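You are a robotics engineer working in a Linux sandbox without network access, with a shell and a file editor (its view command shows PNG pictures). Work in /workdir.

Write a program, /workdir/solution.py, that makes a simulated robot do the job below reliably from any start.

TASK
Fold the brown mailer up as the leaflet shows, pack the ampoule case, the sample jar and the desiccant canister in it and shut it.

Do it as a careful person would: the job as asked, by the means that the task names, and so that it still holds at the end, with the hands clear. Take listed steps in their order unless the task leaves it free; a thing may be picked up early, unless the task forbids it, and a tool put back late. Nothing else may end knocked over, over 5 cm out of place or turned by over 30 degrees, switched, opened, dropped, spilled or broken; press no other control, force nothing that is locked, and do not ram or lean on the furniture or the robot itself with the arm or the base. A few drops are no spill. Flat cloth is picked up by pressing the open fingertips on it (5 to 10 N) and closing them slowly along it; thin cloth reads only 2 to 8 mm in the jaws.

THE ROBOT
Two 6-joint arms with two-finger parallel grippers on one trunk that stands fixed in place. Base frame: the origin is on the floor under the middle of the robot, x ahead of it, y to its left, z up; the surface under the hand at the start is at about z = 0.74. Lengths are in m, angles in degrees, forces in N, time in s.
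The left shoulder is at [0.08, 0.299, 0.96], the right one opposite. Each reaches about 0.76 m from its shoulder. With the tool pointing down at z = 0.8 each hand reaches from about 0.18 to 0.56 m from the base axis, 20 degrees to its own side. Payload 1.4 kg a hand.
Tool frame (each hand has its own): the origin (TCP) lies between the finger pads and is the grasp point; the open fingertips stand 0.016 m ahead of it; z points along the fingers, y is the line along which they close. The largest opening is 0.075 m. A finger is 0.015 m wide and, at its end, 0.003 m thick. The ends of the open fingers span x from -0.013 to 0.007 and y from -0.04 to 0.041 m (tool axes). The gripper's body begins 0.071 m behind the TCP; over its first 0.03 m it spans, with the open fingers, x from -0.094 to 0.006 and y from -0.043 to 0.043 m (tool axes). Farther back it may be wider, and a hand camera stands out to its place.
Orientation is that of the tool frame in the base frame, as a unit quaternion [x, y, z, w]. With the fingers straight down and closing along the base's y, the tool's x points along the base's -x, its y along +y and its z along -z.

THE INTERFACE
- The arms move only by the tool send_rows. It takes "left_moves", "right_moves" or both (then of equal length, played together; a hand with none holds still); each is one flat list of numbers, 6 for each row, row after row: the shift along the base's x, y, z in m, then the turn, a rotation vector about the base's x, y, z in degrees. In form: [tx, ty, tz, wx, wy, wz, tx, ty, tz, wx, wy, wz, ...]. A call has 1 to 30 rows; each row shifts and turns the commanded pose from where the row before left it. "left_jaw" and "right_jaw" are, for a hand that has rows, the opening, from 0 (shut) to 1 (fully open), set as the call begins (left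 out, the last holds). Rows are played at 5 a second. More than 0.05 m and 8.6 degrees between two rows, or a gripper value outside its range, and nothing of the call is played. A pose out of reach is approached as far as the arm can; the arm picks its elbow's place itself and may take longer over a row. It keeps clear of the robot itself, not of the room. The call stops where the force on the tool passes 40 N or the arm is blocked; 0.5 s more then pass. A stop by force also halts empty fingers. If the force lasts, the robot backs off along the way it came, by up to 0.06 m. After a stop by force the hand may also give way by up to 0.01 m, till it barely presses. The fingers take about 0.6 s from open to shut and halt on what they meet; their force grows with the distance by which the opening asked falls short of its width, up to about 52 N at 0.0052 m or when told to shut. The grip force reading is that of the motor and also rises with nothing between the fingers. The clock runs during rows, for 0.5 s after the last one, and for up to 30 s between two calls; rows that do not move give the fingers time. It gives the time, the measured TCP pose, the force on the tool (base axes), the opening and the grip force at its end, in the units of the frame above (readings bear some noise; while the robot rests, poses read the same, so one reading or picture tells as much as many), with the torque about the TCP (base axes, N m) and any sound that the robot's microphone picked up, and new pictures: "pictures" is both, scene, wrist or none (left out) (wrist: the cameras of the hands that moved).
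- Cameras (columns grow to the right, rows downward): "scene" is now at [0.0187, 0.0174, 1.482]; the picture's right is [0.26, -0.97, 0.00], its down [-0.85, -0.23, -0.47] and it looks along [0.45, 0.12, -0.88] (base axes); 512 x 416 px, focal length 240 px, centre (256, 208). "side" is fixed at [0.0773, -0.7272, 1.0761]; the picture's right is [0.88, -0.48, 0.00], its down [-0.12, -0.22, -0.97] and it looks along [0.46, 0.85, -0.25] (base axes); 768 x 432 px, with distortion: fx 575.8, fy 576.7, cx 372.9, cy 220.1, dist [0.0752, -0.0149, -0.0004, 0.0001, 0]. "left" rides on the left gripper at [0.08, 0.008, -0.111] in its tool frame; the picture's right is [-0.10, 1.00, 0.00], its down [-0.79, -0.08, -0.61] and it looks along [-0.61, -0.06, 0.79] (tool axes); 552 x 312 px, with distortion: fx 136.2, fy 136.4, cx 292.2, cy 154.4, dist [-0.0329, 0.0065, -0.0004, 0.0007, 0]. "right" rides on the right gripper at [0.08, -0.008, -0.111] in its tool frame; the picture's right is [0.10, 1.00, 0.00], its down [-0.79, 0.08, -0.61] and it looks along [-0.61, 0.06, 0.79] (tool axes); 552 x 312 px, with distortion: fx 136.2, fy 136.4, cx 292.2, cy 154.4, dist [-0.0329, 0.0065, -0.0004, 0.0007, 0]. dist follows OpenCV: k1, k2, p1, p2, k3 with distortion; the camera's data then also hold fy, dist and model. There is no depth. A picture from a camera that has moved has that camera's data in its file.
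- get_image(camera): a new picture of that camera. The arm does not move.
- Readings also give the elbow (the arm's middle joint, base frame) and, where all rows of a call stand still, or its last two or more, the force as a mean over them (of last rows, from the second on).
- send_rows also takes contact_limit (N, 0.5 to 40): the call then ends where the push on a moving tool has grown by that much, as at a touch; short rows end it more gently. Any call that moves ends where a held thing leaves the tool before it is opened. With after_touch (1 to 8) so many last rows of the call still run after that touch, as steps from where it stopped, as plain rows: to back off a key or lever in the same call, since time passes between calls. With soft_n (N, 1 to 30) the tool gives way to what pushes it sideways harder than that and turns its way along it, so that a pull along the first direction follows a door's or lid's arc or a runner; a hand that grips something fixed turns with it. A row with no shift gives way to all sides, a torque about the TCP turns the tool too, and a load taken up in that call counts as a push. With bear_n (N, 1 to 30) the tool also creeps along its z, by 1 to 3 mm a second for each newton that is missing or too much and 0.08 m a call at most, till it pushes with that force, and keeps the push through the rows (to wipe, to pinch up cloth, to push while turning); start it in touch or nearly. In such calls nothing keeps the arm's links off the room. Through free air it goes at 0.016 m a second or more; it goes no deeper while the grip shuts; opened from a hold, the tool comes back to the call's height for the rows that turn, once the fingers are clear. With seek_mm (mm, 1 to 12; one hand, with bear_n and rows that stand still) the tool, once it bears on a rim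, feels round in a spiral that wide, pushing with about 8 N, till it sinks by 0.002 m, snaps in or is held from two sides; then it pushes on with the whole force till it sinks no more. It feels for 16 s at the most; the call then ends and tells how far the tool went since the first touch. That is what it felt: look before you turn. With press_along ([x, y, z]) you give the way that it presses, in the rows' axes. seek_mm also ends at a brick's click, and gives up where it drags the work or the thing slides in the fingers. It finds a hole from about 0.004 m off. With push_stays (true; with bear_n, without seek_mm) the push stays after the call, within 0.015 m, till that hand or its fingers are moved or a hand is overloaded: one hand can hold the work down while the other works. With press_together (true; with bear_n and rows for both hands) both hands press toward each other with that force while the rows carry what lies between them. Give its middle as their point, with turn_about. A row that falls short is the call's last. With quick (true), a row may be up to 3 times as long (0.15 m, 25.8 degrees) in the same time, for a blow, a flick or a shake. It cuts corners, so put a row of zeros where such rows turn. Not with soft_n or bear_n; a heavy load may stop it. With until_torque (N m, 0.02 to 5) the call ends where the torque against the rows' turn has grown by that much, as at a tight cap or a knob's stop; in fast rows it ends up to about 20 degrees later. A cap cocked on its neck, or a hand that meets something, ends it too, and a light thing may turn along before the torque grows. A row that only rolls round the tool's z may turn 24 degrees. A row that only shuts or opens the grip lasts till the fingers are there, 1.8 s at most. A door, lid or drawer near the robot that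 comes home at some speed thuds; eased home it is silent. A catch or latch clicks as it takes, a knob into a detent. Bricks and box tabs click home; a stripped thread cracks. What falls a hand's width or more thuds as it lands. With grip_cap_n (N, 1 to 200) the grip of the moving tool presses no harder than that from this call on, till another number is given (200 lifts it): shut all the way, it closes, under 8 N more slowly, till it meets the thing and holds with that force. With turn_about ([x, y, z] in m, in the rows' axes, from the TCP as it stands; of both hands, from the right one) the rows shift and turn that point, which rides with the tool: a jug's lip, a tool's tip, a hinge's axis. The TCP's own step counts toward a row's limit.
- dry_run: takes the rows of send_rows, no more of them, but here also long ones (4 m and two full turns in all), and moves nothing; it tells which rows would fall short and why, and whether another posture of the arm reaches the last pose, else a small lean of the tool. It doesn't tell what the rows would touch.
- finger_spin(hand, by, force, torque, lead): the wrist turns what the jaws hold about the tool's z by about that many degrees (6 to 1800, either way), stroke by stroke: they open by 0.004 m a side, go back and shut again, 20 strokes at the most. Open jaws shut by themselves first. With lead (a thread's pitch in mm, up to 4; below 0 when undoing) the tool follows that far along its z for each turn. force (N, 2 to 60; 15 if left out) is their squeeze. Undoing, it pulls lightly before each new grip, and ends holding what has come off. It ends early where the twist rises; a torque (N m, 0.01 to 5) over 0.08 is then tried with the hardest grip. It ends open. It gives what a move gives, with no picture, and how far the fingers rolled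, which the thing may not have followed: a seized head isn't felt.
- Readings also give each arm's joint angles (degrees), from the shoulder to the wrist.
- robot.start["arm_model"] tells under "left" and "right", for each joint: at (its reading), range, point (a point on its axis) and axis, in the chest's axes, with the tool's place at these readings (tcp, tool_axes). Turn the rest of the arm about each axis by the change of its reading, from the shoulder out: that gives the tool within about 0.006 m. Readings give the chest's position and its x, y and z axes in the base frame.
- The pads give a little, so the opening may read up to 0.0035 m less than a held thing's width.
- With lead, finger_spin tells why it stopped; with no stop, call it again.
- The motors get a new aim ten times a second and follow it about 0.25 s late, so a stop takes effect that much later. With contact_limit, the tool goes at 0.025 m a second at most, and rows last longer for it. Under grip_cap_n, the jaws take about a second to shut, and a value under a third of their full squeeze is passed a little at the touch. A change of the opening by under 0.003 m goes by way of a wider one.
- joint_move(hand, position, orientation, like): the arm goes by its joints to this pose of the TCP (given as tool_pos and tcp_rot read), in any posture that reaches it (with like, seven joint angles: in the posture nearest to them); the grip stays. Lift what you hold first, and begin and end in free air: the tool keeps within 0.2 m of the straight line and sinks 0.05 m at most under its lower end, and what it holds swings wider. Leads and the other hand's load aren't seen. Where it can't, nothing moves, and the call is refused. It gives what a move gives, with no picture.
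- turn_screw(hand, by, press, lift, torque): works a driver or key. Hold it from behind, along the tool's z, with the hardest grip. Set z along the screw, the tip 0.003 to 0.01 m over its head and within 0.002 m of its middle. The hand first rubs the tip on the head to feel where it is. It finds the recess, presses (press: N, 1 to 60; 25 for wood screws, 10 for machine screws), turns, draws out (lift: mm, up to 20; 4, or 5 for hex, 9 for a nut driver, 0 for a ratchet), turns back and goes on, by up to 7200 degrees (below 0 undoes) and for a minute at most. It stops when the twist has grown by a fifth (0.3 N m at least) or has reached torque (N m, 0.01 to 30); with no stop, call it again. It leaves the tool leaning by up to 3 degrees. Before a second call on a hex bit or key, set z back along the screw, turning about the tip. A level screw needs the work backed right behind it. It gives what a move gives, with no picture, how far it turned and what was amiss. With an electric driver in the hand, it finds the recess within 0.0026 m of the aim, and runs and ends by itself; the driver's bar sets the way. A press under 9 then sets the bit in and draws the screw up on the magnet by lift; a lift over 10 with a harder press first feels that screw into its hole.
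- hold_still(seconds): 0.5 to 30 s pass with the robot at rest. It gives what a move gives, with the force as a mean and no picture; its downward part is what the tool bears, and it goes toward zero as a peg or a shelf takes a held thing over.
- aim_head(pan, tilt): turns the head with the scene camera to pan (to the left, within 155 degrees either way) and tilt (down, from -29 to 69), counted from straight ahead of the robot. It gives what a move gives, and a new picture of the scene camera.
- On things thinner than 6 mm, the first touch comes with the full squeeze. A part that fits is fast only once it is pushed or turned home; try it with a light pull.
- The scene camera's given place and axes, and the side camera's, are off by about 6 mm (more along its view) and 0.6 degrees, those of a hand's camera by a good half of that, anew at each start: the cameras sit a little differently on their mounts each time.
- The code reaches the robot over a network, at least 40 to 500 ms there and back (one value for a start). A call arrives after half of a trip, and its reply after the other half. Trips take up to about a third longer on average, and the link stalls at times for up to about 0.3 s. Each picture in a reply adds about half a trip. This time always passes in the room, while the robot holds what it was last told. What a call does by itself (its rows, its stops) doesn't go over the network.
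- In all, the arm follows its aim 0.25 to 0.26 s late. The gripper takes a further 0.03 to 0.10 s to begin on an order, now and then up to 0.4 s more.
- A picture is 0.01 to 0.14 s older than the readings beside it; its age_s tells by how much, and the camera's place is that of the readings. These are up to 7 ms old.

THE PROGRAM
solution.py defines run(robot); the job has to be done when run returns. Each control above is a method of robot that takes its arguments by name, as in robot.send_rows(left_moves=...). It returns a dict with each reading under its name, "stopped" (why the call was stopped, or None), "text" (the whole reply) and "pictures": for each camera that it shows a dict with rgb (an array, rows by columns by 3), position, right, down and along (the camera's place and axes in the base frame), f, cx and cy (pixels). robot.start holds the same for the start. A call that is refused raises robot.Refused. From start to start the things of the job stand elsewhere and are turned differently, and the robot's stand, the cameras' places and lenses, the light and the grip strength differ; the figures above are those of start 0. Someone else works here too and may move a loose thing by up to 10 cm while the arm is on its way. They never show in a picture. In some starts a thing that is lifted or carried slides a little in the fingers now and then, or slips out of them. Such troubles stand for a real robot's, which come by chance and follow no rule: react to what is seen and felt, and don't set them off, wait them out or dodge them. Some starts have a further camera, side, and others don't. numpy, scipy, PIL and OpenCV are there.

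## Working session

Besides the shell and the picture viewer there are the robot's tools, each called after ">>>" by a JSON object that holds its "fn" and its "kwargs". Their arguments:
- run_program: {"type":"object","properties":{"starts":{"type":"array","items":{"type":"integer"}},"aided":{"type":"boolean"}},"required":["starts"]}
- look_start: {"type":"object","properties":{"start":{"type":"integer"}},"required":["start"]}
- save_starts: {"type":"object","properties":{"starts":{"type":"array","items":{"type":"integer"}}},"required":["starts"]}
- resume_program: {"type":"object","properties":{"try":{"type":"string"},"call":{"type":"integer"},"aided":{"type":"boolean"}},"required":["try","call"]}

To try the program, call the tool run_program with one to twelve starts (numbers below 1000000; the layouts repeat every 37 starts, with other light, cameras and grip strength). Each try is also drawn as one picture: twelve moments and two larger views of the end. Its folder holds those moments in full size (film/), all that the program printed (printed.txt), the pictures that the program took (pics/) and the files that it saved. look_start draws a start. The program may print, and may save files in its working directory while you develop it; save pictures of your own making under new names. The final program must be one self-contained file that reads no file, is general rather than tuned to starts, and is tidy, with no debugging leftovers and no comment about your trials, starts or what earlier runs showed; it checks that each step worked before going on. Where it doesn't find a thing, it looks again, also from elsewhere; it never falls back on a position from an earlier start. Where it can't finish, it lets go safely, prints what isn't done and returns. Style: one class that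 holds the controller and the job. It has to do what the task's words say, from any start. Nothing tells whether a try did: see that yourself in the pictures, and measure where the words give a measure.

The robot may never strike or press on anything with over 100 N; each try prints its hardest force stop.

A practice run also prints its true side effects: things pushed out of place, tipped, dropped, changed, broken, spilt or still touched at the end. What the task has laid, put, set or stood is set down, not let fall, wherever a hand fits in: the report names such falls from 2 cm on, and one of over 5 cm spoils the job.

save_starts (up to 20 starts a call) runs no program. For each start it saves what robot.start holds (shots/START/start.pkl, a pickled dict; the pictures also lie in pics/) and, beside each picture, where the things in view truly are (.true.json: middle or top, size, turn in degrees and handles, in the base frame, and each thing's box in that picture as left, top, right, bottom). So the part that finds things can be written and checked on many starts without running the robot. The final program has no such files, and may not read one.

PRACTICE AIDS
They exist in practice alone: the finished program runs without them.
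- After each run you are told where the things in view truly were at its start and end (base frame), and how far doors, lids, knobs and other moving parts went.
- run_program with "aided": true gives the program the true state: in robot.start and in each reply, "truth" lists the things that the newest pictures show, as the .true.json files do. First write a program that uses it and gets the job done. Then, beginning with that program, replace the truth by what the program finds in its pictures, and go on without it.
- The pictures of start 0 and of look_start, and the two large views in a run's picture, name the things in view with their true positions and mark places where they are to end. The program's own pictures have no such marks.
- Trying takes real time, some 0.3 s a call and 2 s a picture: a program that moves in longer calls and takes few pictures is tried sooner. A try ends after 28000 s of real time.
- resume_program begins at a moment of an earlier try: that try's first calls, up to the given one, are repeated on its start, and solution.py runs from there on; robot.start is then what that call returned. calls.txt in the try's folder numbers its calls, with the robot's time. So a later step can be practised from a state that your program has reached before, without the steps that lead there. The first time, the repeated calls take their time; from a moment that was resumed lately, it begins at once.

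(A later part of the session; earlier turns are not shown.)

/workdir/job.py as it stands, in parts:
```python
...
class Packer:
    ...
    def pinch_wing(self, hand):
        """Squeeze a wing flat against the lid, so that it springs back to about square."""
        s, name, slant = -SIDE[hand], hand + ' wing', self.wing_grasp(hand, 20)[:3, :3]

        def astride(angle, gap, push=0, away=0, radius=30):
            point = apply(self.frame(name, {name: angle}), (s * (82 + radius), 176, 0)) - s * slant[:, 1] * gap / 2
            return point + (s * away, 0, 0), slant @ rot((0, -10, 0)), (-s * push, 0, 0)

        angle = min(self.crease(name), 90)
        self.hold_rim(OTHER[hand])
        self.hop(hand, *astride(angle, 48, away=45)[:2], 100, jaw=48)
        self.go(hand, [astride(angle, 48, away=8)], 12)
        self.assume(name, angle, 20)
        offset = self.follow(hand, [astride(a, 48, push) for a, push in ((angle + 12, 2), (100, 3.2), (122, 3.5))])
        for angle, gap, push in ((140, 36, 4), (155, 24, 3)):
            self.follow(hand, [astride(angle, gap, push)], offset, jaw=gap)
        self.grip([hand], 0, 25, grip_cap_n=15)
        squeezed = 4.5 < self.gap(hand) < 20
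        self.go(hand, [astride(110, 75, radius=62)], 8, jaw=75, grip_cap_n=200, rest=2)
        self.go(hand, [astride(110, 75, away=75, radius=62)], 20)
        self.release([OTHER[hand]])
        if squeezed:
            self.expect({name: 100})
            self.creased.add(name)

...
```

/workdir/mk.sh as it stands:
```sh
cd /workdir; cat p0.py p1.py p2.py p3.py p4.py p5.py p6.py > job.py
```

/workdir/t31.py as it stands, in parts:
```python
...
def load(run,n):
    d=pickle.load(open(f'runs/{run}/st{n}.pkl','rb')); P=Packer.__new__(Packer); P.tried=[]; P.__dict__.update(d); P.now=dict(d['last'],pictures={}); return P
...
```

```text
truly, at the end (base frame, m): brown mailer middle [0.429, 0.057, 0.741], turned -91.0 degrees; ampoule case middle [0.428, 0.018, 0.752], turned 179.0 degrees; brown mailer inside top [0.433, 0.057, 0.743], turned -91.0 degrees; sample jar middle [0.45, 0.094, 0.755], turned 167.0 degrees; desiccant canister middle [0.408, 0.07, 0.751], turned 24.0 degrees; brown mailer left wall top middle [0.431, 0.147, 0.8], turned to 80.7 degrees (shut 90.0, open 0.0); brown mailer left front ear middle [0.4, 0.148, 0.769], turned to 89.5 degrees (shut 90.0, open 0.0); brown mailer left outer wall middle [0.431, 0.15, 0.771], turned to 89.6 degrees (shut 90.0, open 0.0); brown mailer left inner wall middle [0.431, 0.143, 0.772], turned to 98.5 degrees (shut 90.0, open 0.0); brown mailer left lid wing middle [0.438, 0.135, 0.776], turned to 100.7 degrees (shut 90.0, open 0.0); brown mailer left back ear middle [0.464, 0.146, 0.771], turned to 89.7 degrees (shut 90.0, open 0.0); hose plug middle [0.44, -0.405, 0.747], turned -180.0 degrees; hose plug middle [0.395, -0.445, 0.747], turned -180.0 degrees; brown mailer lid middle [0.436, 0.057, 0.797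], turned to 98.2 degrees (shut 90.0, open 0.0); hose plug middle [0.35, -0.49, 0.747], turned -180.0 degrees; brown mailer front wall middle [0.375, 0.058, 0.77], turned to 89.4 degrees (shut 90.0, open 0.0)
truly, parts that move: brown mailer right inner wall turns from 90 (shut) to 0 (open) degrees: 0 at the start, 0 to 110.6 on the way, 98 at the end; brown mailer right wall top turns from 90 (shut) to 0 (open) degrees: 0 at the start, 0 to 99.5 on the way, 81.2 at the end; brown mailer left front ear turns from 90 (shut) to 0 (open) degrees: -0 at the start, -76.3 to 158.7 on the way, 89.5 at the end; brown mailer right outer wall turns from 90 (shut) to 0 (open) degrees: -0 at the start, -0 to 90.5 on the way, 89.6 at the end; brown mailer front wall turns from 90 (shut) to 0 (open) degrees: 0 at the start, 0 to 160.4 on the way, 89.4 at the end; brown mailer right back ear turns from 90 (shut) to 0 (open) degrees: 0 at the start, -77.1 to 163.4 on the way, 89.4 at the end; brown mailer right front ear turns from 90 (shut) to 0 (open) degrees: -0 at the start, -76.3 to 151.3 on the way, 89.5 at the end; brown mailer left outer wall turns from 90 (shut) to 0 (open) degrees: -0 at the start, -0 to 90.5 on the way, 89.6 at the end
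The mailer is folded, packed and shut.

start 306: the program ran to its end; ended at 859 s after 385 calls; force stops 0; side effects: none; picture: runs/095_start306/film.png
truly, at the start (base frame, m): brown mailer middle [0.445, 0.089, 0.741], turned -96.0 degrees; ampoule case middle [0.47, -0.237, 0.749], turned 113.0 degrees; brown mailer inside top [0.449, 0.088, 0.743], turned -96.0 degrees; sample jar middle [0.377, 0.288, 0.752], turned -97.0 degrees; desiccant canister middle [0.557, 0.297, 0.748], turned 154.0 degrees; brown mailer left front ear middle [0.375, 0.21, 0.741], turned to -0.0 degrees (shut 90.0, open 0.0); brown mailer right front ear middle [0.352, -0.016, 0.741], turned to -0.0 degrees (shut 90.0, open 0.0); brown mailer front wall middle [0.363, 0.097, 0.741], turned to 0.0 degrees (shut 90.0, open 0.0); brown mailer left outer wall middle [0.458, 0.21, 0.741], turned to -0.0 degrees (shut 90.0, open 0.0); brown mailer left wall top middle [0.461, 0.243, 0.741], turned to 0.0 degrees (shut 90.0, open 0.0); brown mailer left inner wall middle [0.464, 0.274, 0.741], turned to 0.0 degrees (shut 90.0, open 0.0); brown mailer right wall top middle [0.429, -0.065, 0.741], turned to 0.0 degrees (shut 90.0, open 0.0); brown mailer right outer wall middle [0.432, -0.033, 0.741], turned to -0.0 degrees (shut 90.0, open 0.0); brown mailer right inner wall middle [0.425, -0.097, 0.741], turned to 0.0 degrees (shut 90.0, open 0.0); brown mailer left back ear middle [0.538, 0.193, 0.741], turned to 0.0 degrees (shut 90.0, open 0.0); brown mailer back wall middle [0.528, 0.08, 0.741], turned to -0.0 degrees (shut 90.0, open 0.0)
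truly, at the end (base frame, m): brown mailer middle [0.419, 0.053, 0.741], turned -95.0 degrees; ampoule case middle [0.414, 0.016, 0.752], turned 174.0 degrees; brown mailer inside top [0.423, 0.053, 0.743], turned -95.0 degrees; sample jar middle [0.439, 0.09, 0.755], turned -101.0 degrees; desiccant canister middle [0.403, 0.065, 0.751], turned 150.0 degrees; brown mailer left wall top middle [0.428, 0.143, 0.799], turned to 92.9 degrees (shut 90.0, open 0.0); brown mailer left front ear middle [0.397, 0.145, 0.769], turned to 89.5 degrees (shut 90.0, open 0.0); brown mailer left outer wall middle [0.428, 0.146, 0.771], turned to 89.5 degrees (shut 90.0, open 0.0); brown mailer left inner wall middle [0.427, 0.139, 0.771], turned to 86.4 degrees (shut 90.0, open 0.0); brown mailer left lid wing middle [0.433, 0.13, 0.776], turned to 100.4 degrees (shut 90.0, open 0.0); brown mailer left back ear middle [0.46, 0.14, 0.771], turned to 89.6 degrees (shut 90.0, open 0.0); brown mailer lid middle [0.426, 0.052, 0.797], turned to 97.3 degrees (shut 90.0, open 0.0); brown mailer right wall top middle [0.411, -0.037, 0.799], turned to 92.6 degrees (shut 90.0, open 0.0); brown mailer front wall middle [0.365, 0.058, 0.77], turned to 89.7 degrees (shut 90.0, open 0.0); brown mailer tuck flap middle [0.371, 0.057, 0.769], turned to 81.6 degrees (shut 90.0, open 0.0); hose plug middle [0.49, -0.455, 0.747], turned -180.0 degrees
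truly, parts that move: brown mailer left front ear turns from 90 (shut) to 0 (open) degrees: -0 at the start, -72.8 to 159.1 on the way, 89.5 at the end; brown mailer right front ear turns from 90 (shut) to 0 (open) degrees: -0 at the start, -72.8 to 151.5 on the way, 89.5 at the end; brown mailer front wall turns from 90 (shut) to 0 (open) degrees: 0 at the start, 0 to 159.3 on the way, 89.7 at the end; brown mailer left outer wall turns from 90 (shut) to 0 (open) degrees: -0 at the start, -0 to 90.5 on the way, 89.5 at the end; brown mailer left wall top turns from 90 (shut) to 0 (open) degrees: 0 at the start, -0.2 to 99.3 on the way, 92.9 at the end; brown mailer left inner wall turns from 90 (shut) to 0 (open) degrees: 0 at the start, -0.1 to 110.6 on the way, 86.4 at the end; brown mailer right wall top turns from 90 (shut) to 0 (open) degrees: 0 at the start, 0 to 98.8 on the way, 92.6 at the end; brown mailer right outer wall turns from 90 (shut) to 0 (open) degrees: -0 at the start, -5.6 to 90.4 on the way, 89.5 at the end
Setback with setting the ampoule case aside: the ampoule case has moved
The mailer is folded, packed and shut.

start 307: the program ran to its end; ended at 1054 s after 408 calls; force stops 2, the hardest at 40 N; side effects: none; picture: runs/095_start307/film.png
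truly, at the start (base frame, m): brown mailer middle [0.493, 0.22, 0.741], turned 87.0 degrees; ampoule case middle [0.337, -0.191, 0.749], turned -145.0 degrees; brown mailer inside top [0.489, 0.22, 0.743], turned 87.0 degrees; sample jar middle [0.397, 0.416, 0.752], turned -22.0 degrees; desiccant canister middle [0.269, 0.424, 0.748], turned 21.0 degrees; brown mailer right lid wing middle [0.334, 0.332, 0.741], turned to 0.0 degrees (shut 90.0, open 0.0); brown mailer left lid wing middle [0.322, 0.126, 0.741], turned to 0.0 degrees (shut 90.0, open 0.0); brown mailer tuck flap middle [0.251, 0.233, 0.741], turned to -0.0 degrees (shut 90.0, open 0.0); brown mailer lid middle [0.328, 0.229, 0.741], turned to -0.0 degrees (shut 90.0, open 0.0); brown mailer left back ear middle [0.405, 0.111, 0.741], turned to 0.0 degrees (shut 90.0, open 0.0); brown mailer right back ear middle [0.418, 0.338, 0.741], turned to 0.0 degrees (shut 90.0, open 0.0); brown mailer back wall middle [0.41, 0.224, 0.741], turned to -0.0 degrees (shut 90.0, open 0.0); brown mailer left inner wall middle [0.482, 0.033, 0.741], turned to 0.0 degrees (shut 90.0, open 0.0); brown mailer left wall top middle [0.484, 0.065, 0.741], turned to 0.0 degrees (shut 90.0, open 0.0); brown mailer left outer wall middle [0.486, 0.097, 0.741], turned to -0.0 degrees (shut 90.0, open 0.0); brown mailer right outer wall middle [0.5, 0.342, 0.741], turned to -0.0 degrees (shut 90.0, open 0.0)
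truly, at the end (base frame, m): brown mailer middle [0.433, 0.063, 0.741], turned -88.0 degrees; ampoule case middle [0.434, 0.023, 0.752], turned -177.0 degrees; brown mailer inside top [0.437, 0.063, 0.743], turned -88.0 degrees; sample jar middle [0.445, 0.097, 0.755], turned -97.0 degrees; desiccant canister middle [0.413, 0.069, 0.751], turned -63.0 degrees; brown mailer left wall top middle [0.429, 0.153, 0.8], turned to 87.5 degrees (shut 90.0, open 0.0); brown mailer left front ear middle [0.399, 0.152, 0.769], turned to 89.5 degrees (shut 90.0, open 0.0); brown mailer left outer wall middle [0.429, 0.156, 0.771], turned to 89.5 degrees (shut 90.0, open 0.0); brown mailer left inner wall middle [0.43, 0.149, 0.771], turned to 92.0 degrees (shut 90.0, open 0.0); brown mailer left lid wing middle [0.438, 0.141, 0.776], turned to 101.0 degrees (shut 90.0, open 0.0); brown mailer left back ear middle [0.463, 0.154, 0.771], turned to 89.6 degrees (shut 90.0, open 0.0); hose plug middle [0.39, -0.455, 0.747], turned -180.0 degrees; brown mailer lid middle [0.441, 0.063, 0.797], turned to 98.4 degrees (shut 90.0, open 0.0); hose plug middle [0.345, -0.495, 0.747], turned -180.0 degrees; brown mailer front wall middle [0.379, 0.061, 0.77], turned to 90.1 degrees (shut 90.0, open 0.0); brown mailer tuck flap middle [0.385, 0.061, 0.769], turned to 80.3 degrees (shut 90.0, open 0.0)
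truly, parts that move: brown mailer right lid wing turns from 90 (shut) to 0 (open) degrees: 0 at the start, 0 to 172 on the way, 100.8 at the end; brown mailer left lid wing turns from 90 (shut) to 0 (open) degrees: 0 at the start, -0.3 to 172 on the way, 101 at the end; brown mailer tuck flap turns from 90 (shut) to 0 (open) degrees: -0 at the start, -1.2 to 116.1 on the way, 80.3 at the end; brown mailer lid turns from 90 (shut) to 0 (open) degrees: -0 at the start, -83.8 to 98.5 on the way, 98.4 at the end; brown mailer left back ear turns from 90 (shut) to 0 (open) degrees: 0 at the start, -74.7 to 157.7 on the way, 89.6 at the end; brown mailer right back ear turns from 90 (shut) to 0 (open) degrees: 0 at the start, -74.7 to 171.9 on the way, 89.6 at the end; brown mailer back wall turns from 90 (shut) to 0 (open) degrees: -0 at the start, -1 to 159.9 on the way, 84 at the end; brown mailer left inner wall turns from 90 (shut) to 0 (open) degrees: 0 at the start, 0 to 110.7 on the way, 92 at the end
The mailer is folded, packed and shut.

start 308: the program ran to its end; ended at 887 s after 405 calls; force stops 0; side effects: none; picture: runs/095_start308/film.png
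truly, at the start (base frame, m): brown mailer middle [0.525, -0.029, 0.741], turned 143.0 degrees; ampoule case middle [0.301, -0.314, 0.749], turned 127.0 degrees; brown mailer inside top [0.522, -0.032, 0.743], turned 143.0 degrees; sample jar middle [0.588, 0.229, 0.752], turned -6.0 degrees; desiccant canister middle [0.645, 0.071, 0.748], turned 145.0 degrees; brown mailer tuck flap middle [0.378, -0.222, 0.741], turned to -0.0 degrees (shut 90.0, open 0.0); brown mailer right inner wall middle [0.376, 0.084, 0.741], turned to -0.0 degrees (shut 90.0, open 0.0); brown mailer lid middle [0.425, -0.16, 0.741], turned to -0.0 degrees (shut 90.0, open 0.0); brown mailer right lid wing middle [0.343, -0.098, 0.741], turned to 0.0 degrees (shut 90.0, open 0.0); brown mailer right wall top middle [0.402, 0.065, 0.741], turned to -0.0 degrees (shut 90.0, open 0.0); brown mailer right outer wall middle [0.427, 0.045, 0.741], turned to -0.0 degrees (shut 90.0, open 0.0); brown mailer back wall middle [0.474, -0.095, 0.741], turned to -0.0 degrees (shut 90.0, open 0.0); brown mailer left lid wing middle [0.507, -0.223, 0.741], turned to 0.0 degrees (shut 90.0, open 0.0); brown mailer right back ear middle [0.385, -0.025, 0.741], turned to 0.0 degrees (shut 90.0, open 0.0); brown mailer right front ear middle [0.484, 0.105, 0.741], turned to -0.0 degrees (shut 90.0, open 0.0); brown mailer left back ear middle [0.566, -0.163, 0.741], turned to 0.0 degrees (shut 90.0, open 0.0)
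truly, at the end (base frame, m): brown mailer middle [0.452, -0.043, 0.741], turned -86.0 degrees; ampoule case middle [0.454, -0.077, 0.752], turned -178.0 degrees; brown mailer inside top [0.456, -0.043, 0.743], turned -86.0 degrees; sample jar middle [0.461, -0.005, 0.755], turned -26.0 degrees; desiccant canister middle [0.426, -0.032, 0.751], turned 168.0 degrees; brown mailer right wall top middle [0.459, -0.133, 0.8], turned to 81.5 degrees (shut 90.0, open 0.0); brown mailer right front ear middle [0.428, -0.135, 0.77], turned to 89.5 degrees (shut 90.0, open 0.0); brown mailer right outer wall middle [0.459, -0.136, 0.771], turned to 89.5 degrees (shut 90.0, open 0.0); brown mailer right inner wall middle [0.458, -0.129, 0.772], turned to 97.8 degrees (shut 90.0, open 0.0); brown mailer right lid wing middle [0.465, -0.12, 0.776], turned to 100.5 degrees (shut 90.0, open 0.0); brown mailer left wall top middle [0.445, 0.047, 0.8], turned to 81.5 degrees (shut 90.0, open 0.0); brown mailer right back ear middle [0.491, -0.13, 0.771], turned to 89.5 degrees (shut 90.0, open 0.0); brown mailer left front ear middle [0.414, 0.045, 0.77], turned to 89.5 degrees (shut 90.0, open 0.0); brown mailer left outer wall middle [0.444, 0.05, 0.771], turned to 89.6 degrees (shut 90.0, open 0.0); brown mailer lid middle [0.458, -0.042, 0.797], turned to 97.5 degrees (shut 90.0, open 0.0); brown mailer front wall middle [0.397, -0.047, 0.77], turned to 88.8 degrees (shut 90.0, open 0.0)
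truly, parts that move: brown mailer tuck flap turns from 90 (shut) to 0 (open) degrees: -0 at the start, -1.5 to 116.2 on the way, 81.2 at the end; brown mailer right inner wall turns from 90 (shut) to 0 (open) degrees: -0 at the start, -0 to 111.1 on the way, 97.8 at the end; brown mailer lid turns from 90 (shut) to 0 (open) degrees: -0 at the start, -83.8 to 97.6 on the way, 97.5 at the end; brown mailer right lid wing turns from 90 (shut) to 0 (open) degrees: 0 at the start, -5.8 to 172 on the way, 100.5 at the end; brown mailer right wall top turns from 90 (shut) to 0 (open) degrees: -0 at the start, -0 to 99.5 on the way, 81.5 at the end; brown mailer right outer wall turns from 90 (shut) to 0 (open) degrees: -0 at the start, -3.2 to 90.5 on the way, 89.5 at the end; brown mailer back wall turns from 90 (shut) to 0 (open) degrees: -0 at the start, -0.5 to 159.8 on the way, 84.9 at the end; brown mailer left lid wing turns from 90 (shut) to 0 (open) degrees: 0 at the start, -0.3 to 172 on the way, 100.6 at the end
The mailer is folded, packed and shut.

start 309: the program ran to its end; ended at 1054 s after 404 calls; force stops 1, the hardest at 40 N; side effects: none; picture: runs/095_start309/film.png
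truly, at the start (base frame, m): brown mailer middle [0.383, -0.077, 0.741], turned 37.0 degrees; ampoule case middle [0.382, -0.33, 0.749], turned 64.0 degrees; brown mailer inside top [0.381, -0.074, 0.743], turned 37.0 degrees; sample jar middle [0.456, 0.255, 0.752], turned 12.0 degrees; desiccant canister middle [0.369, 0.293, 0.748], turned 107.0 degrees; brown mailer left front ear middle [0.341, -0.21, 0.741], turned to -0.0 degrees (shut 90.0, open 0.0); brown mailer right lid wing middle [0.366, 0.117, 0.741], turned to 0.0 degrees (shut 90.0, open 0.0); brown mailer front wall middle [0.433, -0.143, 0.741], turned to 0.0 degrees (shut 90.0, open 0.0); brown mailer left outer wall middle [0.285, -0.151, 0.741], turned to -0.0 degrees (shut 90.0, open 0.0); brown mailer left wall top middle [0.259, -0.17, 0.741], turned to 0.0 degrees (shut 90.0, open 0.0); brown mailer left inner wall middle [0.234, -0.189, 0.741], turned to 0.0 degrees (shut 90.0, open 0.0); brown mailer tuck flap middle [0.237, 0.116, 0.741], turned to -0.0 degrees (shut 90.0, open 0.0); brown mailer right back ear middle [0.424, 0.057, 0.741], turned to 0.0 degrees (shut 90.0, open 0.0); brown mailer lid middle [0.284, 0.054, 0.741], turned to -0.0 degrees (shut 90.0, open 0.0); brown mailer left back ear middle [0.243, -0.08, 0.741], turned to 0.0 degrees (shut 90.0, open 0.0); brown mailer back wall middle [0.333, -0.011, 0.741], turned to -0.0 degrees (shut 90.0, open 0.0)
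truly, at the end (base frame, m): brown mailer middle [0.444, 0.061, 0.741], turned -90.0 degrees; ampoule case middle [0.443, 0.02, 0.752], turned -1.0 degrees; brown mailer inside top [0.448, 0.061, 0.743], turned -90.0 degrees; sample jar middle [0.458, 0.096, 0.755], turned 12.0 degrees; desiccant canister middle [0.422, 0.068, 0.751], turned 107.0 degrees; brown mailer left wall top middle [0.445, 0.151, 0.799], turned to 92.9 degrees (shut 90.0, open 0.0); brown mailer left front ear middle [0.414, 0.151, 0.769], turned to 89.9 degrees (shut 90.0, open 0.0); brown mailer left outer wall middle [0.445, 0.155, 0.771], turned to 89.5 degrees (shut 90.0, open 0.0); brown mailer left inner wall middle [0.445, 0.147, 0.771], turned to 86.4 degrees (shut 90.0, open 0.0); brown mailer left lid wing middle [0.452, 0.139, 0.776], turned to 101.1 degrees (shut 90.0, open 0.0); brown mailer left back ear middle [0.478, 0.151, 0.771], turned to 89.8 degrees (shut 90.0, open 0.0); hose plug middle [0.39, -0.455, 0.747], turned -180.0 degrees; brown mailer lid middle [0.451, 0.061, 0.797], turned to 97.3 degrees (shut 90.0, open 0.0); hose plug middle [0.345, -0.495, 0.747], turned -180.0 degrees; brown mailer front wall middle [0.39, 0.061, 0.77], turned to 89.8 degrees (shut 90.0, open 0.0); brown mailer tuck flap middle [0.396, 0.061, 0.769], turned to 81.5 degrees (shut 90.0, open 0.0)
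truly, parts that move: brown mailer left front ear turns from 90 (shut) to 0 (open) degrees: -0 at the start, -77 to 164.7 on the way, 89.9 at the end; brown mailer right lid wing turns from 90 (shut) to 0 (open) degrees: 0 at the start, 0 to 172 on the way, 101 at the end; brown mailer front wall turns from 90 (shut) to 0 (open) degrees: 0 at the start, 0 to 160.6 on the way, 89.8 at the end; brown mailer left outer wall turns from 90 (shut) to 0 (open) degrees: -0 at the start, -0 to 90.5 on the way, 89.5 at the end; brown mailer left wall top turns from 90 (shut) to 0 (open) degrees: 0 at the start, -0.2 to 99.4 on the way, 92.9 at the end; brown mailer left inner wall turns from 90 (shut) to 0 (open) degrees: 0 at the start, 0 to 109.8 on the way, 86.4 at the end; brown mailer tuck flap turns from 90 (shut) to 0 (open) degrees: -0 at the start, -1.2 to 116.1 on the way, 81.5 at the end; brown mailer right back ear turns from 90 (shut) to 0 (open) degrees: 0 at the start, -73 to 162.6 on the way, 89.4 at the end
Setback with setting the sample jar aside: the sample jar is not in the fingers
Setback with laying out the blank: stopped in row 16 (left hand): the force on the tool passed its limit at 40 N (the readings are from after the stop); the commanded pose is now the measured one
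The mailer is folded, packed and shut.

start 310: the program ran to its end; ended at 1009 s after 380 calls; force stops 0; side effects: none; picture: runs/095_start310/film.png
truly, at the start (base frame, m): brown mailer middle [0.461, 0.093, 0.741], turned 12.0 degrees; ampoule case middle [0.46, -0.209, 0.749], turned -70.0 degrees; brown mailer inside top [0.46, 0.097, 0.743], turned 12.0 degrees; sample jar middle [0.555, 0.406, 0.752], turned -67.0 degrees; desiccant canister middle [0.283, 0.317, 0.748], turned 1.0 degrees; brown mailer left inner wall middle [0.279, 0.054, 0.741], turned to 0.0 degrees (shut 90.0, open 0.0); brown mailer left front ear middle [0.367, -0.01, 0.741], turned to -0.0 degrees (shut 90.0, open 0.0); brown mailer left wall top middle [0.31, 0.061, 0.741], turned to 0.0 degrees (shut 90.0, open 0.0); brown mailer left lid wing middle [0.326, 0.233, 0.741], turned to 0.0 degrees (shut 90.0, open 0.0); brown mailer left outer wall middle [0.341, 0.068, 0.741], turned to -0.0 degrees (shut 90.0, open 0.0); brown mailer left back ear middle [0.333, 0.149, 0.741], turned to 0.0 degrees (shut 90.0, open 0.0); brown mailer lid middle [0.427, 0.254, 0.741], turned to -0.0 degrees (shut 90.0, open 0.0); brown mailer tuck flap middle [0.41, 0.33, 0.741], turned to -0.0 degrees (shut 90.0, open 0.0); brown mailer back wall middle [0.444, 0.175, 0.741], turned to -0.0 degrees (shut 90.0, open 0.0); brown mailer front wall middle [0.479, 0.013, 0.741], turned to 0.0 degrees (shut 90.0, open 0.0); brown mailer right lid wing middle [0.527, 0.276, 0.741], turned to 0.0 degrees (shut 90.0, open 0.0)
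truly, at the end (base frame, m): brown mailer middle [0.45, 0.051, 0.741], turned -90.0 degrees; ampoule case middle [0.45, 0.013, 0.752], turned 0.0 degrees; brown mailer inside top [0.454, 0.051, 0.743], turned -90.0 degrees; sample jar middle [0.47, 0.087, 0.755], turned -50.0 degrees; desiccant canister middle [0.43, 0.06, 0.751], turned 56.0 degrees; brown mailer left wall top middle [0.451, 0.141, 0.8], turned to 82.4 degrees (shut 90.0, open 0.0); brown mailer left front ear middle [0.42, 0.141, 0.769], turned to 89.5 degrees (shut 90.0, open 0.0); brown mailer left outer wall middle [0.451, 0.144, 0.771], turned to 89.6 degrees (shut 90.0, open 0.0); brown mailer left inner wall middle [0.451, 0.137, 0.772], turned to 96.9 degrees (shut 90.0, open 0.0); brown mailer left lid wing middle [0.458, 0.129, 0.776], turned to 100.8 degrees (shut 90.0, open 0.0); brown mailer left back ear middle [0.484, 0.141, 0.771], turned to 89.6 degrees (shut 90.0, open 0.0); hose plug middle [0.44, -0.455, 0.747], turned -180.0 degrees; brown mailer lid middle [0.457, 0.051, 0.797], turned to 97.5 degrees (shut 90.0, open 0.0); hose plug middle [0.395, -0.495, 0.747], turned -180.0 degrees; brown mailer front wall middle [0.396, 0.051, 0.77], turned to 89.9 degrees (shut 90.0, open 0.0); brown mailer right wall top middle [0.45, -0.039, 0.8], turned to 85.8 degrees (shut 90.0, open 0.0)
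truly, parts that move: brown mailer left inner wall turns from 90 (shut) to 0 (open) degrees: 0 at the start, -0.1 to 110.6 on the way, 96.9 at the end; brown mailer left front ear turns from 90 (shut) to 0 (open) degrees: -0 at the start, -74.3 to 156.7 on the way, 89.5 at the end; brown mailer left wall top turns from 90 (shut) to 0 (open) degrees: 0 at the start, 0 to 99.2 on the way, 82.4 at the end; brown mailer left lid wing turns from 90 (shut) to 0 (open) degrees: 0 at the start, 0 to 172 on the way, 100.8 at the end; brown mailer left outer wall turns from 90 (shut) to 0 (open) degrees: -0 at the start, -0 to 90.5 on the way, 89.6 at the end; brown mailer left back ear turns from 90 (shut) to 0 (open) degrees: 0 at the start, -76.5 to 160.9 on the way, 89.6 at the end; brown mailer lid turns from 90 (shut) to 0 (open) degrees: -0 at the start, -83.5 to 97.6 on the way, 97.5 at the end; brown mailer tuck flap turns from 90 (shut) to 0 (open) degrees: -0 at the start, -1.8 to 116.1 on the way, 81.3 at the end
The mailer is folded, packed and shut.

start 311: the program ran to its end; ended at 919 s after 391 calls; force stops 0; side effects: none; picture: runs/095_start311/film.png
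truly, at the start (base frame, m): brown mailer middle [0.435, -0.046, 0.741], turned -61.0 degrees; ampoule case middle [0.359, -0.277, 0.749], turned 141.0 degrees; brown mailer inside top [0.439, -0.044, 0.743], turned -61.0 degrees; sample jar middle [0.333, 0.205, 0.752], turned 14.0 degrees; desiccant canister middle [0.427, 0.316, 0.748], turned 52.0 degrees; brown mailer left inner wall middle [0.344, 0.117, 0.741], turned to 0.0 degrees (shut 90.0, open 0.0); brown mailer left wall top middle [0.36, 0.089, 0.741], turned to 0.0 degrees (shut 90.0, open 0.0); brown mailer left outer wall middle [0.375, 0.061, 0.741], turned to -0.0 degrees (shut 90.0, open 0.0); brown mailer left back ear middle [0.451, 0.093, 0.741], turned to 0.0 degrees (shut 90.0, open 0.0); brown mailer front wall middle [0.363, -0.087, 0.741], turned to 0.0 degrees (shut 90.0, open 0.0); brown mailer right front ear middle [0.42, -0.185, 0.741], turned to -0.0 degrees (shut 90.0, open 0.0); brown mailer left front ear middle [0.309, 0.013, 0.741], turned to -0.0 degrees (shut 90.0, open 0.0); brown mailer left lid wing middle [0.529, 0.125, 0.741], turned to 0.0 degrees (shut 90.0, open 0.0); brown mailer right outer wall middle [0.495, -0.153, 0.741], turned to -0.0 degrees (shut 90.0, open 0.0); brown mailer right wall top middle [0.511, -0.181, 0.741], turned to 0.0 degrees (shut 90.0, open 0.0); brown mailer back wall middle [0.508, -0.005, 0.741], turned to -0.0 degrees (shut 90.0, open 0.0)
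truly, at the end (base frame, m): brown mailer middle [0.423, 0.05, 0.741], turned -89.0 degrees; ampoule case middle [0.421, 0.012, 0.752], turned -178.0 degrees; brown mailer inside top [0.427, 0.05, 0.743], turned -89.0 degrees; sample jar middle [0.437, 0.086, 0.755], turned 36.0 degrees; desiccant canister middle [0.404, 0.057, 0.751], turned 52.0 degrees; brown mailer left wall top middle [0.421, 0.14, 0.799], turned to 93.0 degrees (shut 90.0, open 0.0); brown mailer left front ear middle [0.39, 0.14, 0.77], turned to 89.9 degrees (shut 90.0, open 0.0); brown mailer left outer wall middle [0.421, 0.144, 0.771], turned to 89.5 degrees (shut 90.0, open 0.0); brown mailer left inner wall middle [0.421, 0.137, 0.771], turned to 86.3 degrees (shut 90.0, open 0.0); brown mailer left lid wing middle [0.428, 0.128, 0.776], turned to 100.7 degrees (shut 90.0, open 0.0); brown mailer left back ear middle [0.454, 0.141, 0.771], turned to 89.8 degrees (shut 90.0, open 0.0); brown mailer lid middle [0.429, 0.05, 0.797], turned to 97.3 degrees (shut 90.0, open 0.0); hose plug middle [0.44, -0.455, 0.747], turned -180.0 degrees; hose plug middle [0.395, -0.495, 0.747], turned -180.0 degrees; brown mailer front wall middle [0.368, 0.049, 0.77], turned to 89.1 degrees (shut 90.0, open 0.0); brown mailer tuck flap middle [0.374, 0.049, 0.769], turned to 81.6 degrees (shut 90.0, open 0.0)
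truly, parts that move: brown mailer left inner wall turns from 90 (shut) to 0 (open) degrees: 0 at the start, -0.1 to 111 on the way, 86.3 at the end; brown mailer left wall top turns from 90 (shut) to 0 (open) degrees: 0 at the start, 0 to 99.3 on the way, 93 at the end; brown mailer left outer wall turns from 90 (shut) to 0 (open) degrees: -0 at the start, -0 to 90.5 on the way, 89.5 at the end; brown mailer left back ear turns from 90 (shut) to 0 (open) degrees: 0 at the start, -77 to 162.5 on the way, 89.8 at the end; brown mailer front wall turns from 90 (shut) to 0 (open) degrees: 0 at the start, 0 to 160 on the way, 89.1 at the end; brown mailer right front ear turns from 90 (shut) to 0 (open) degrees: -0 at the start, -75 to 147.4 on the way, 89.5 at the end; brown mailer left front ear turns from 90 (shut) to 0 (open) degrees: -0 at the start, -75 to 170.8 on the way, 89.9 at the end; brown mailer left lid wing turns from 90 (shut) to 0 (open) degrees: 0 at the start, 0 to 172 on the way, 100.7 at the end
The mailer is folded, packed and shut.
```

```bash
cd /workdir && cp job.py old/job_095.py; ls runs/095_start300 runs/095_start300/film; ls runs/095_start300/pics | tail -40 | tr '\n' ' '
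```

```text
runs/095_start300:
calls.txt
film
film.png
pics
printed.txt
solution.py

runs/095_start300/film:
00_0s.png
01_39s.png
02_83s.png
03_132s.png
04_210s.png
05_301s.png
06_465s.png
07_566s.png
08_644s.png
09_715s.png
10_831s.png
11_934s.png
362_left.json 362_left.png 362_right.json 362_right.png 362_scene.json 362_scene.png 373_left.json 373_left.png 373_right.json 373_right.png 373_scene.json 373_scene.png 388_left.json 388_left.png 388_right.json 388_right.png 388_scene.json 388_scene.png 403_left.json 403_left.png 403_right.json 403_right.png 403_scene.json 403_scene.png 411_left.json 411_left.png 411_right.json 411_right.png 411_scene.json 411_scene.png 420_right.json 420_right.png 420_scene.json 420_scene.png 448_left.json 448_left.png 448_right.json 448_right.png 448_scene.json 448_scene.png 
```

```bash
cd /workdir && python - <<'E'
import cv2,numpy as np
d='runs/095_start300/pics/'
ims=[]
for n in ('388_scene','411_scene','420_scene','448_scene'):
    im=cv2.imread(d+n+'.png'); ims.append(cv2.resize(im[110:260,150:300],None,fx=2.6,fy=2.6,interpolation=cv2.INTER_CUBIC))
top=np.hstack(ims)
e=cv2.imread('runs/095_start300/film/11_934s.png'); print(e.shape)
e=cv2.resize(e[60:290],(top.shape[1],int(230*top.shape[1]/e.shape[1])),interpolation=cv2.INTER_CUBIC)
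cv2.imwrite('v/c300.png',np.vstack([top,e]))
E
```

```text
(400, 640, 3)
```

View /workdir/v/c300.png

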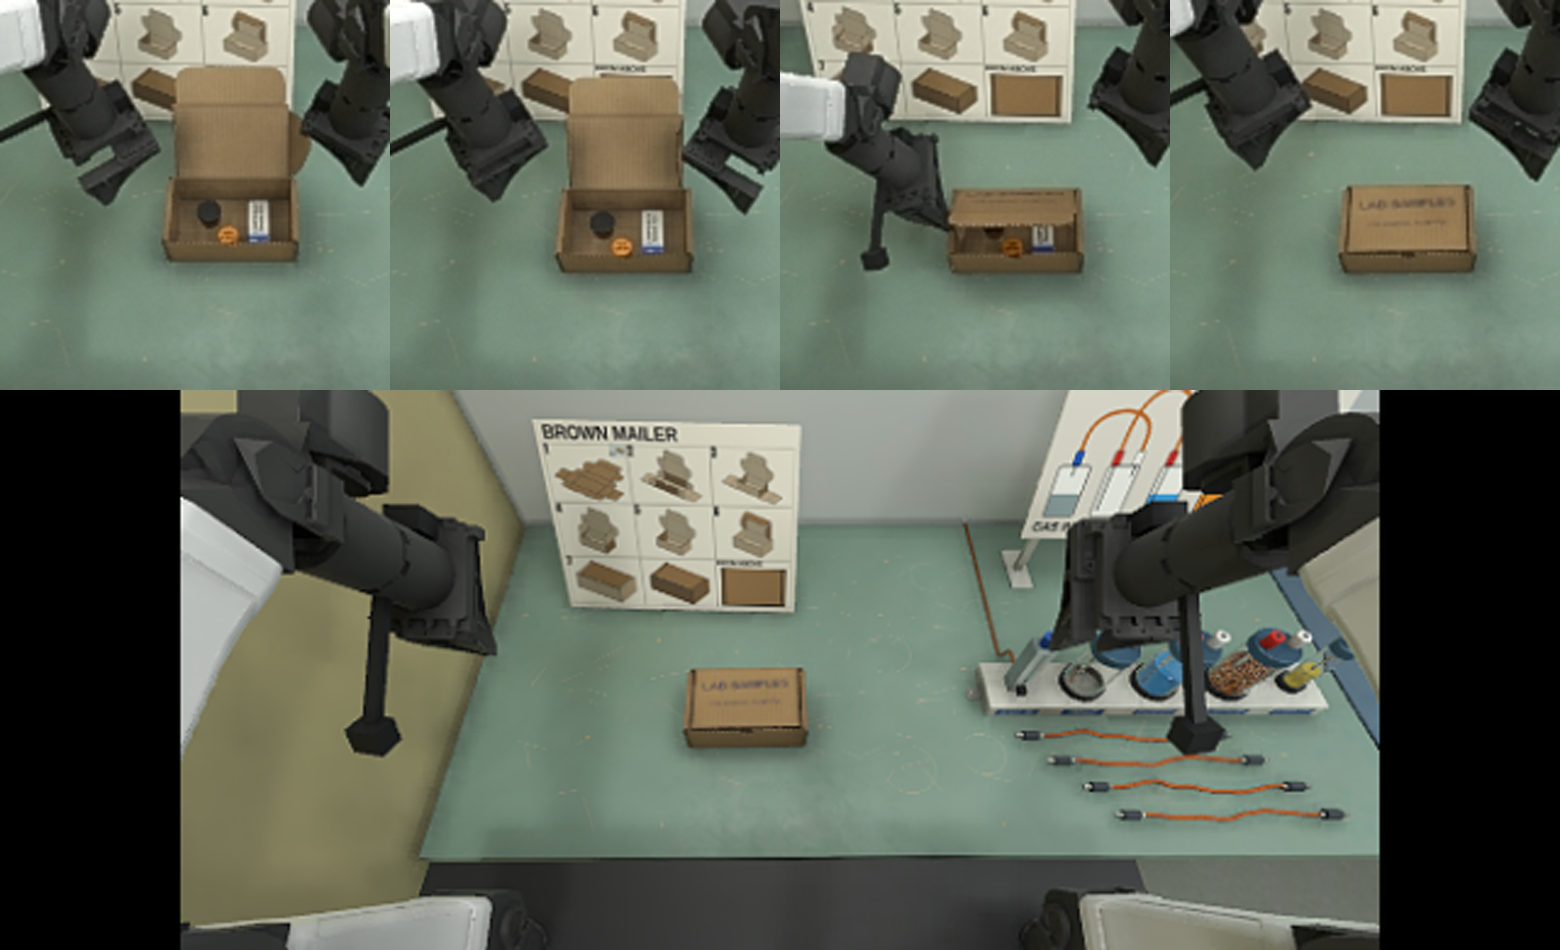

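```bash
cd /workdir; ls old | tr '\n' ' '; grep -n "grip_cap_n=15" old/job_0*.py | cut -c1-120; for r in 091 092 093 094; do echo -n "$r: "; for f in runs/${r}_start*/out.txt; do for w in Lwin Rwin; do grep -v SEE $f | grep -o "$w=[0-9]*" | tail -1 | cut -d= -f2 | tr '\n' ' '; done; done; echo; done; python - <<'E'
import pickle
for d in ('runs/093_start223','runs/094_start222'):
    for n,name,k,r in pickle.load(open(d+'/log.pkl','rb')):
        if k.get('grip_cap_n')==15: print(d,n,len(k.get('left_moves',k.get('right_moves')))//6, r['time'])
E
```

```text
core.py dev.py dev_core.py job_066.py job_077.py job_078.py job_078b.py job_079.py job_080.py job_094.py job_095.py mock.py p077 p078 p079 p080 p6_069.py solution_stub.py steps.py stub.py old/job_066.py:1639:        self.grip(HANDS, 0, 15, grip_cap_n=15)
old/job_077.py:1675:        self.grip([hand], 0, 15, grip_cap_n=15)
old/job_078.py:1707:        self.grip([hand], 0, 15, grip_cap_n=15)
old/job_078b.py:1721:        self.grip([hand], 0, 15, grip_cap_n=15)
old/job_079.py:1752:        self.grip([hand], 0, 15, grip_cap_n=15)
old/job_080.py:1754:        self.grip([hand], 0, 15, grip_cap_n=15)
old/job_094.py:1843:        self.grip([hand], 0, 25, grip_cap_n=15)
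old/job_095.py:1843:        self.grip([hand], 0, 25, grip_cap_n=15)
091: 98 99 99 98 99 99 99 99 98 98 99 98 98 98 56 54 98 98 98 98 98 98 98 99 
092: 98 98 97 97 98 98 98 98 98 99 98 98 102 99 98 98 98 96 98 98 98 98 98 98 
093: 98 98 99 98 99 99 98 98 96 96 98 98 98 98 99 98 98 98 98 98 96 96 96 96 
094: 101 101 100 101 101 100 100 100 101 101 100 100 100 100 101 101 101 101 101 100 100 101 100 101 
runs/093_start223 300 15 668.3
runs/093_start223 316 15 700.2
runs/094_start222 310 25 702.8
runs/094_start222 325 25 735.9
```

```bash
cd /workdir && for f in runs/093_start*/out.txt; do echo -n "${f:5:12} before lid: "; for w in Lwin Rwin; do sed '/== stage 8/q' $f | grep -v SEE | grep -o "$w=[0-9]*" | tail -1 | tr '\n' ' '; done; echo -n " then: "; sed -n '/== stage 8/,$p' $f | grep -o "[LR]win=[0-9]*" | tr '\n' ' ' | cut -c1-120; echo; done | grep -v '^$'
```

```text
093_start211 before lid: Lwin=99 Rwin=99  then: Rwin=98 Lwin=98 
093_start213 before lid: Lwin=99 Rwin=99  then: Lwin=101 Lwin=99 Rwin=98 
093_start214 before lid: Lwin=99 Rwin=99  then: 
093_start215 before lid: Lwin=99 Rwin=98  then: Lwin=98 Lwin=99 Lwin=98 
093_start216 before lid: Lwin=98 Rwin=98  then: Lwin=100 Lwin=98 Lwin=96 Rwin=96 
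093_start217 before lid: Lwin=99 Rwin=98  then: Lwin=100 Lwin=99 Lwin=98 
093_start218 before lid: Lwin=98 Rwin=99  then: Rwin=98 
093_start219 before lid: Lwin=99 Rwin=99  then: Rwin=98 
093_start220 before lid: Lwin=99 Rwin=99  then: Lwin=98 Lwin=99 Lwin=98 Rwin=98 
093_start221 before lid: Lwin=98 Rwin=98  then: 
093_start223 before lid: Lwin=98 Rwin=98  then: Lwin=96 Rwin=96 
093_start225 before lid: Lwin=98 Rwin=98  then: Lwin=96 Rwin=96 
```

```bash
cd /workdir && sed -i 's/self.grip(\[hand\], 0, 25, grip_cap_n=15)/self.grip([hand], 0, 18, grip_cap_n=15)/; s/self.expect({name: 100})/self.expect({name: 99})/' p6.py && sh mk.sh && cp job.py solution.py && diff job.py old/job_095.py; cp job.py old/job_096.py
```

```text
1843c1843
<         self.grip([hand], 0, 18, grip_cap_n=15)
---
>         self.grip([hand], 0, 25, grip_cap_n=15)
1849c1849
<             self.expect({name: 99})
---
>             self.expect({name: 100})
```

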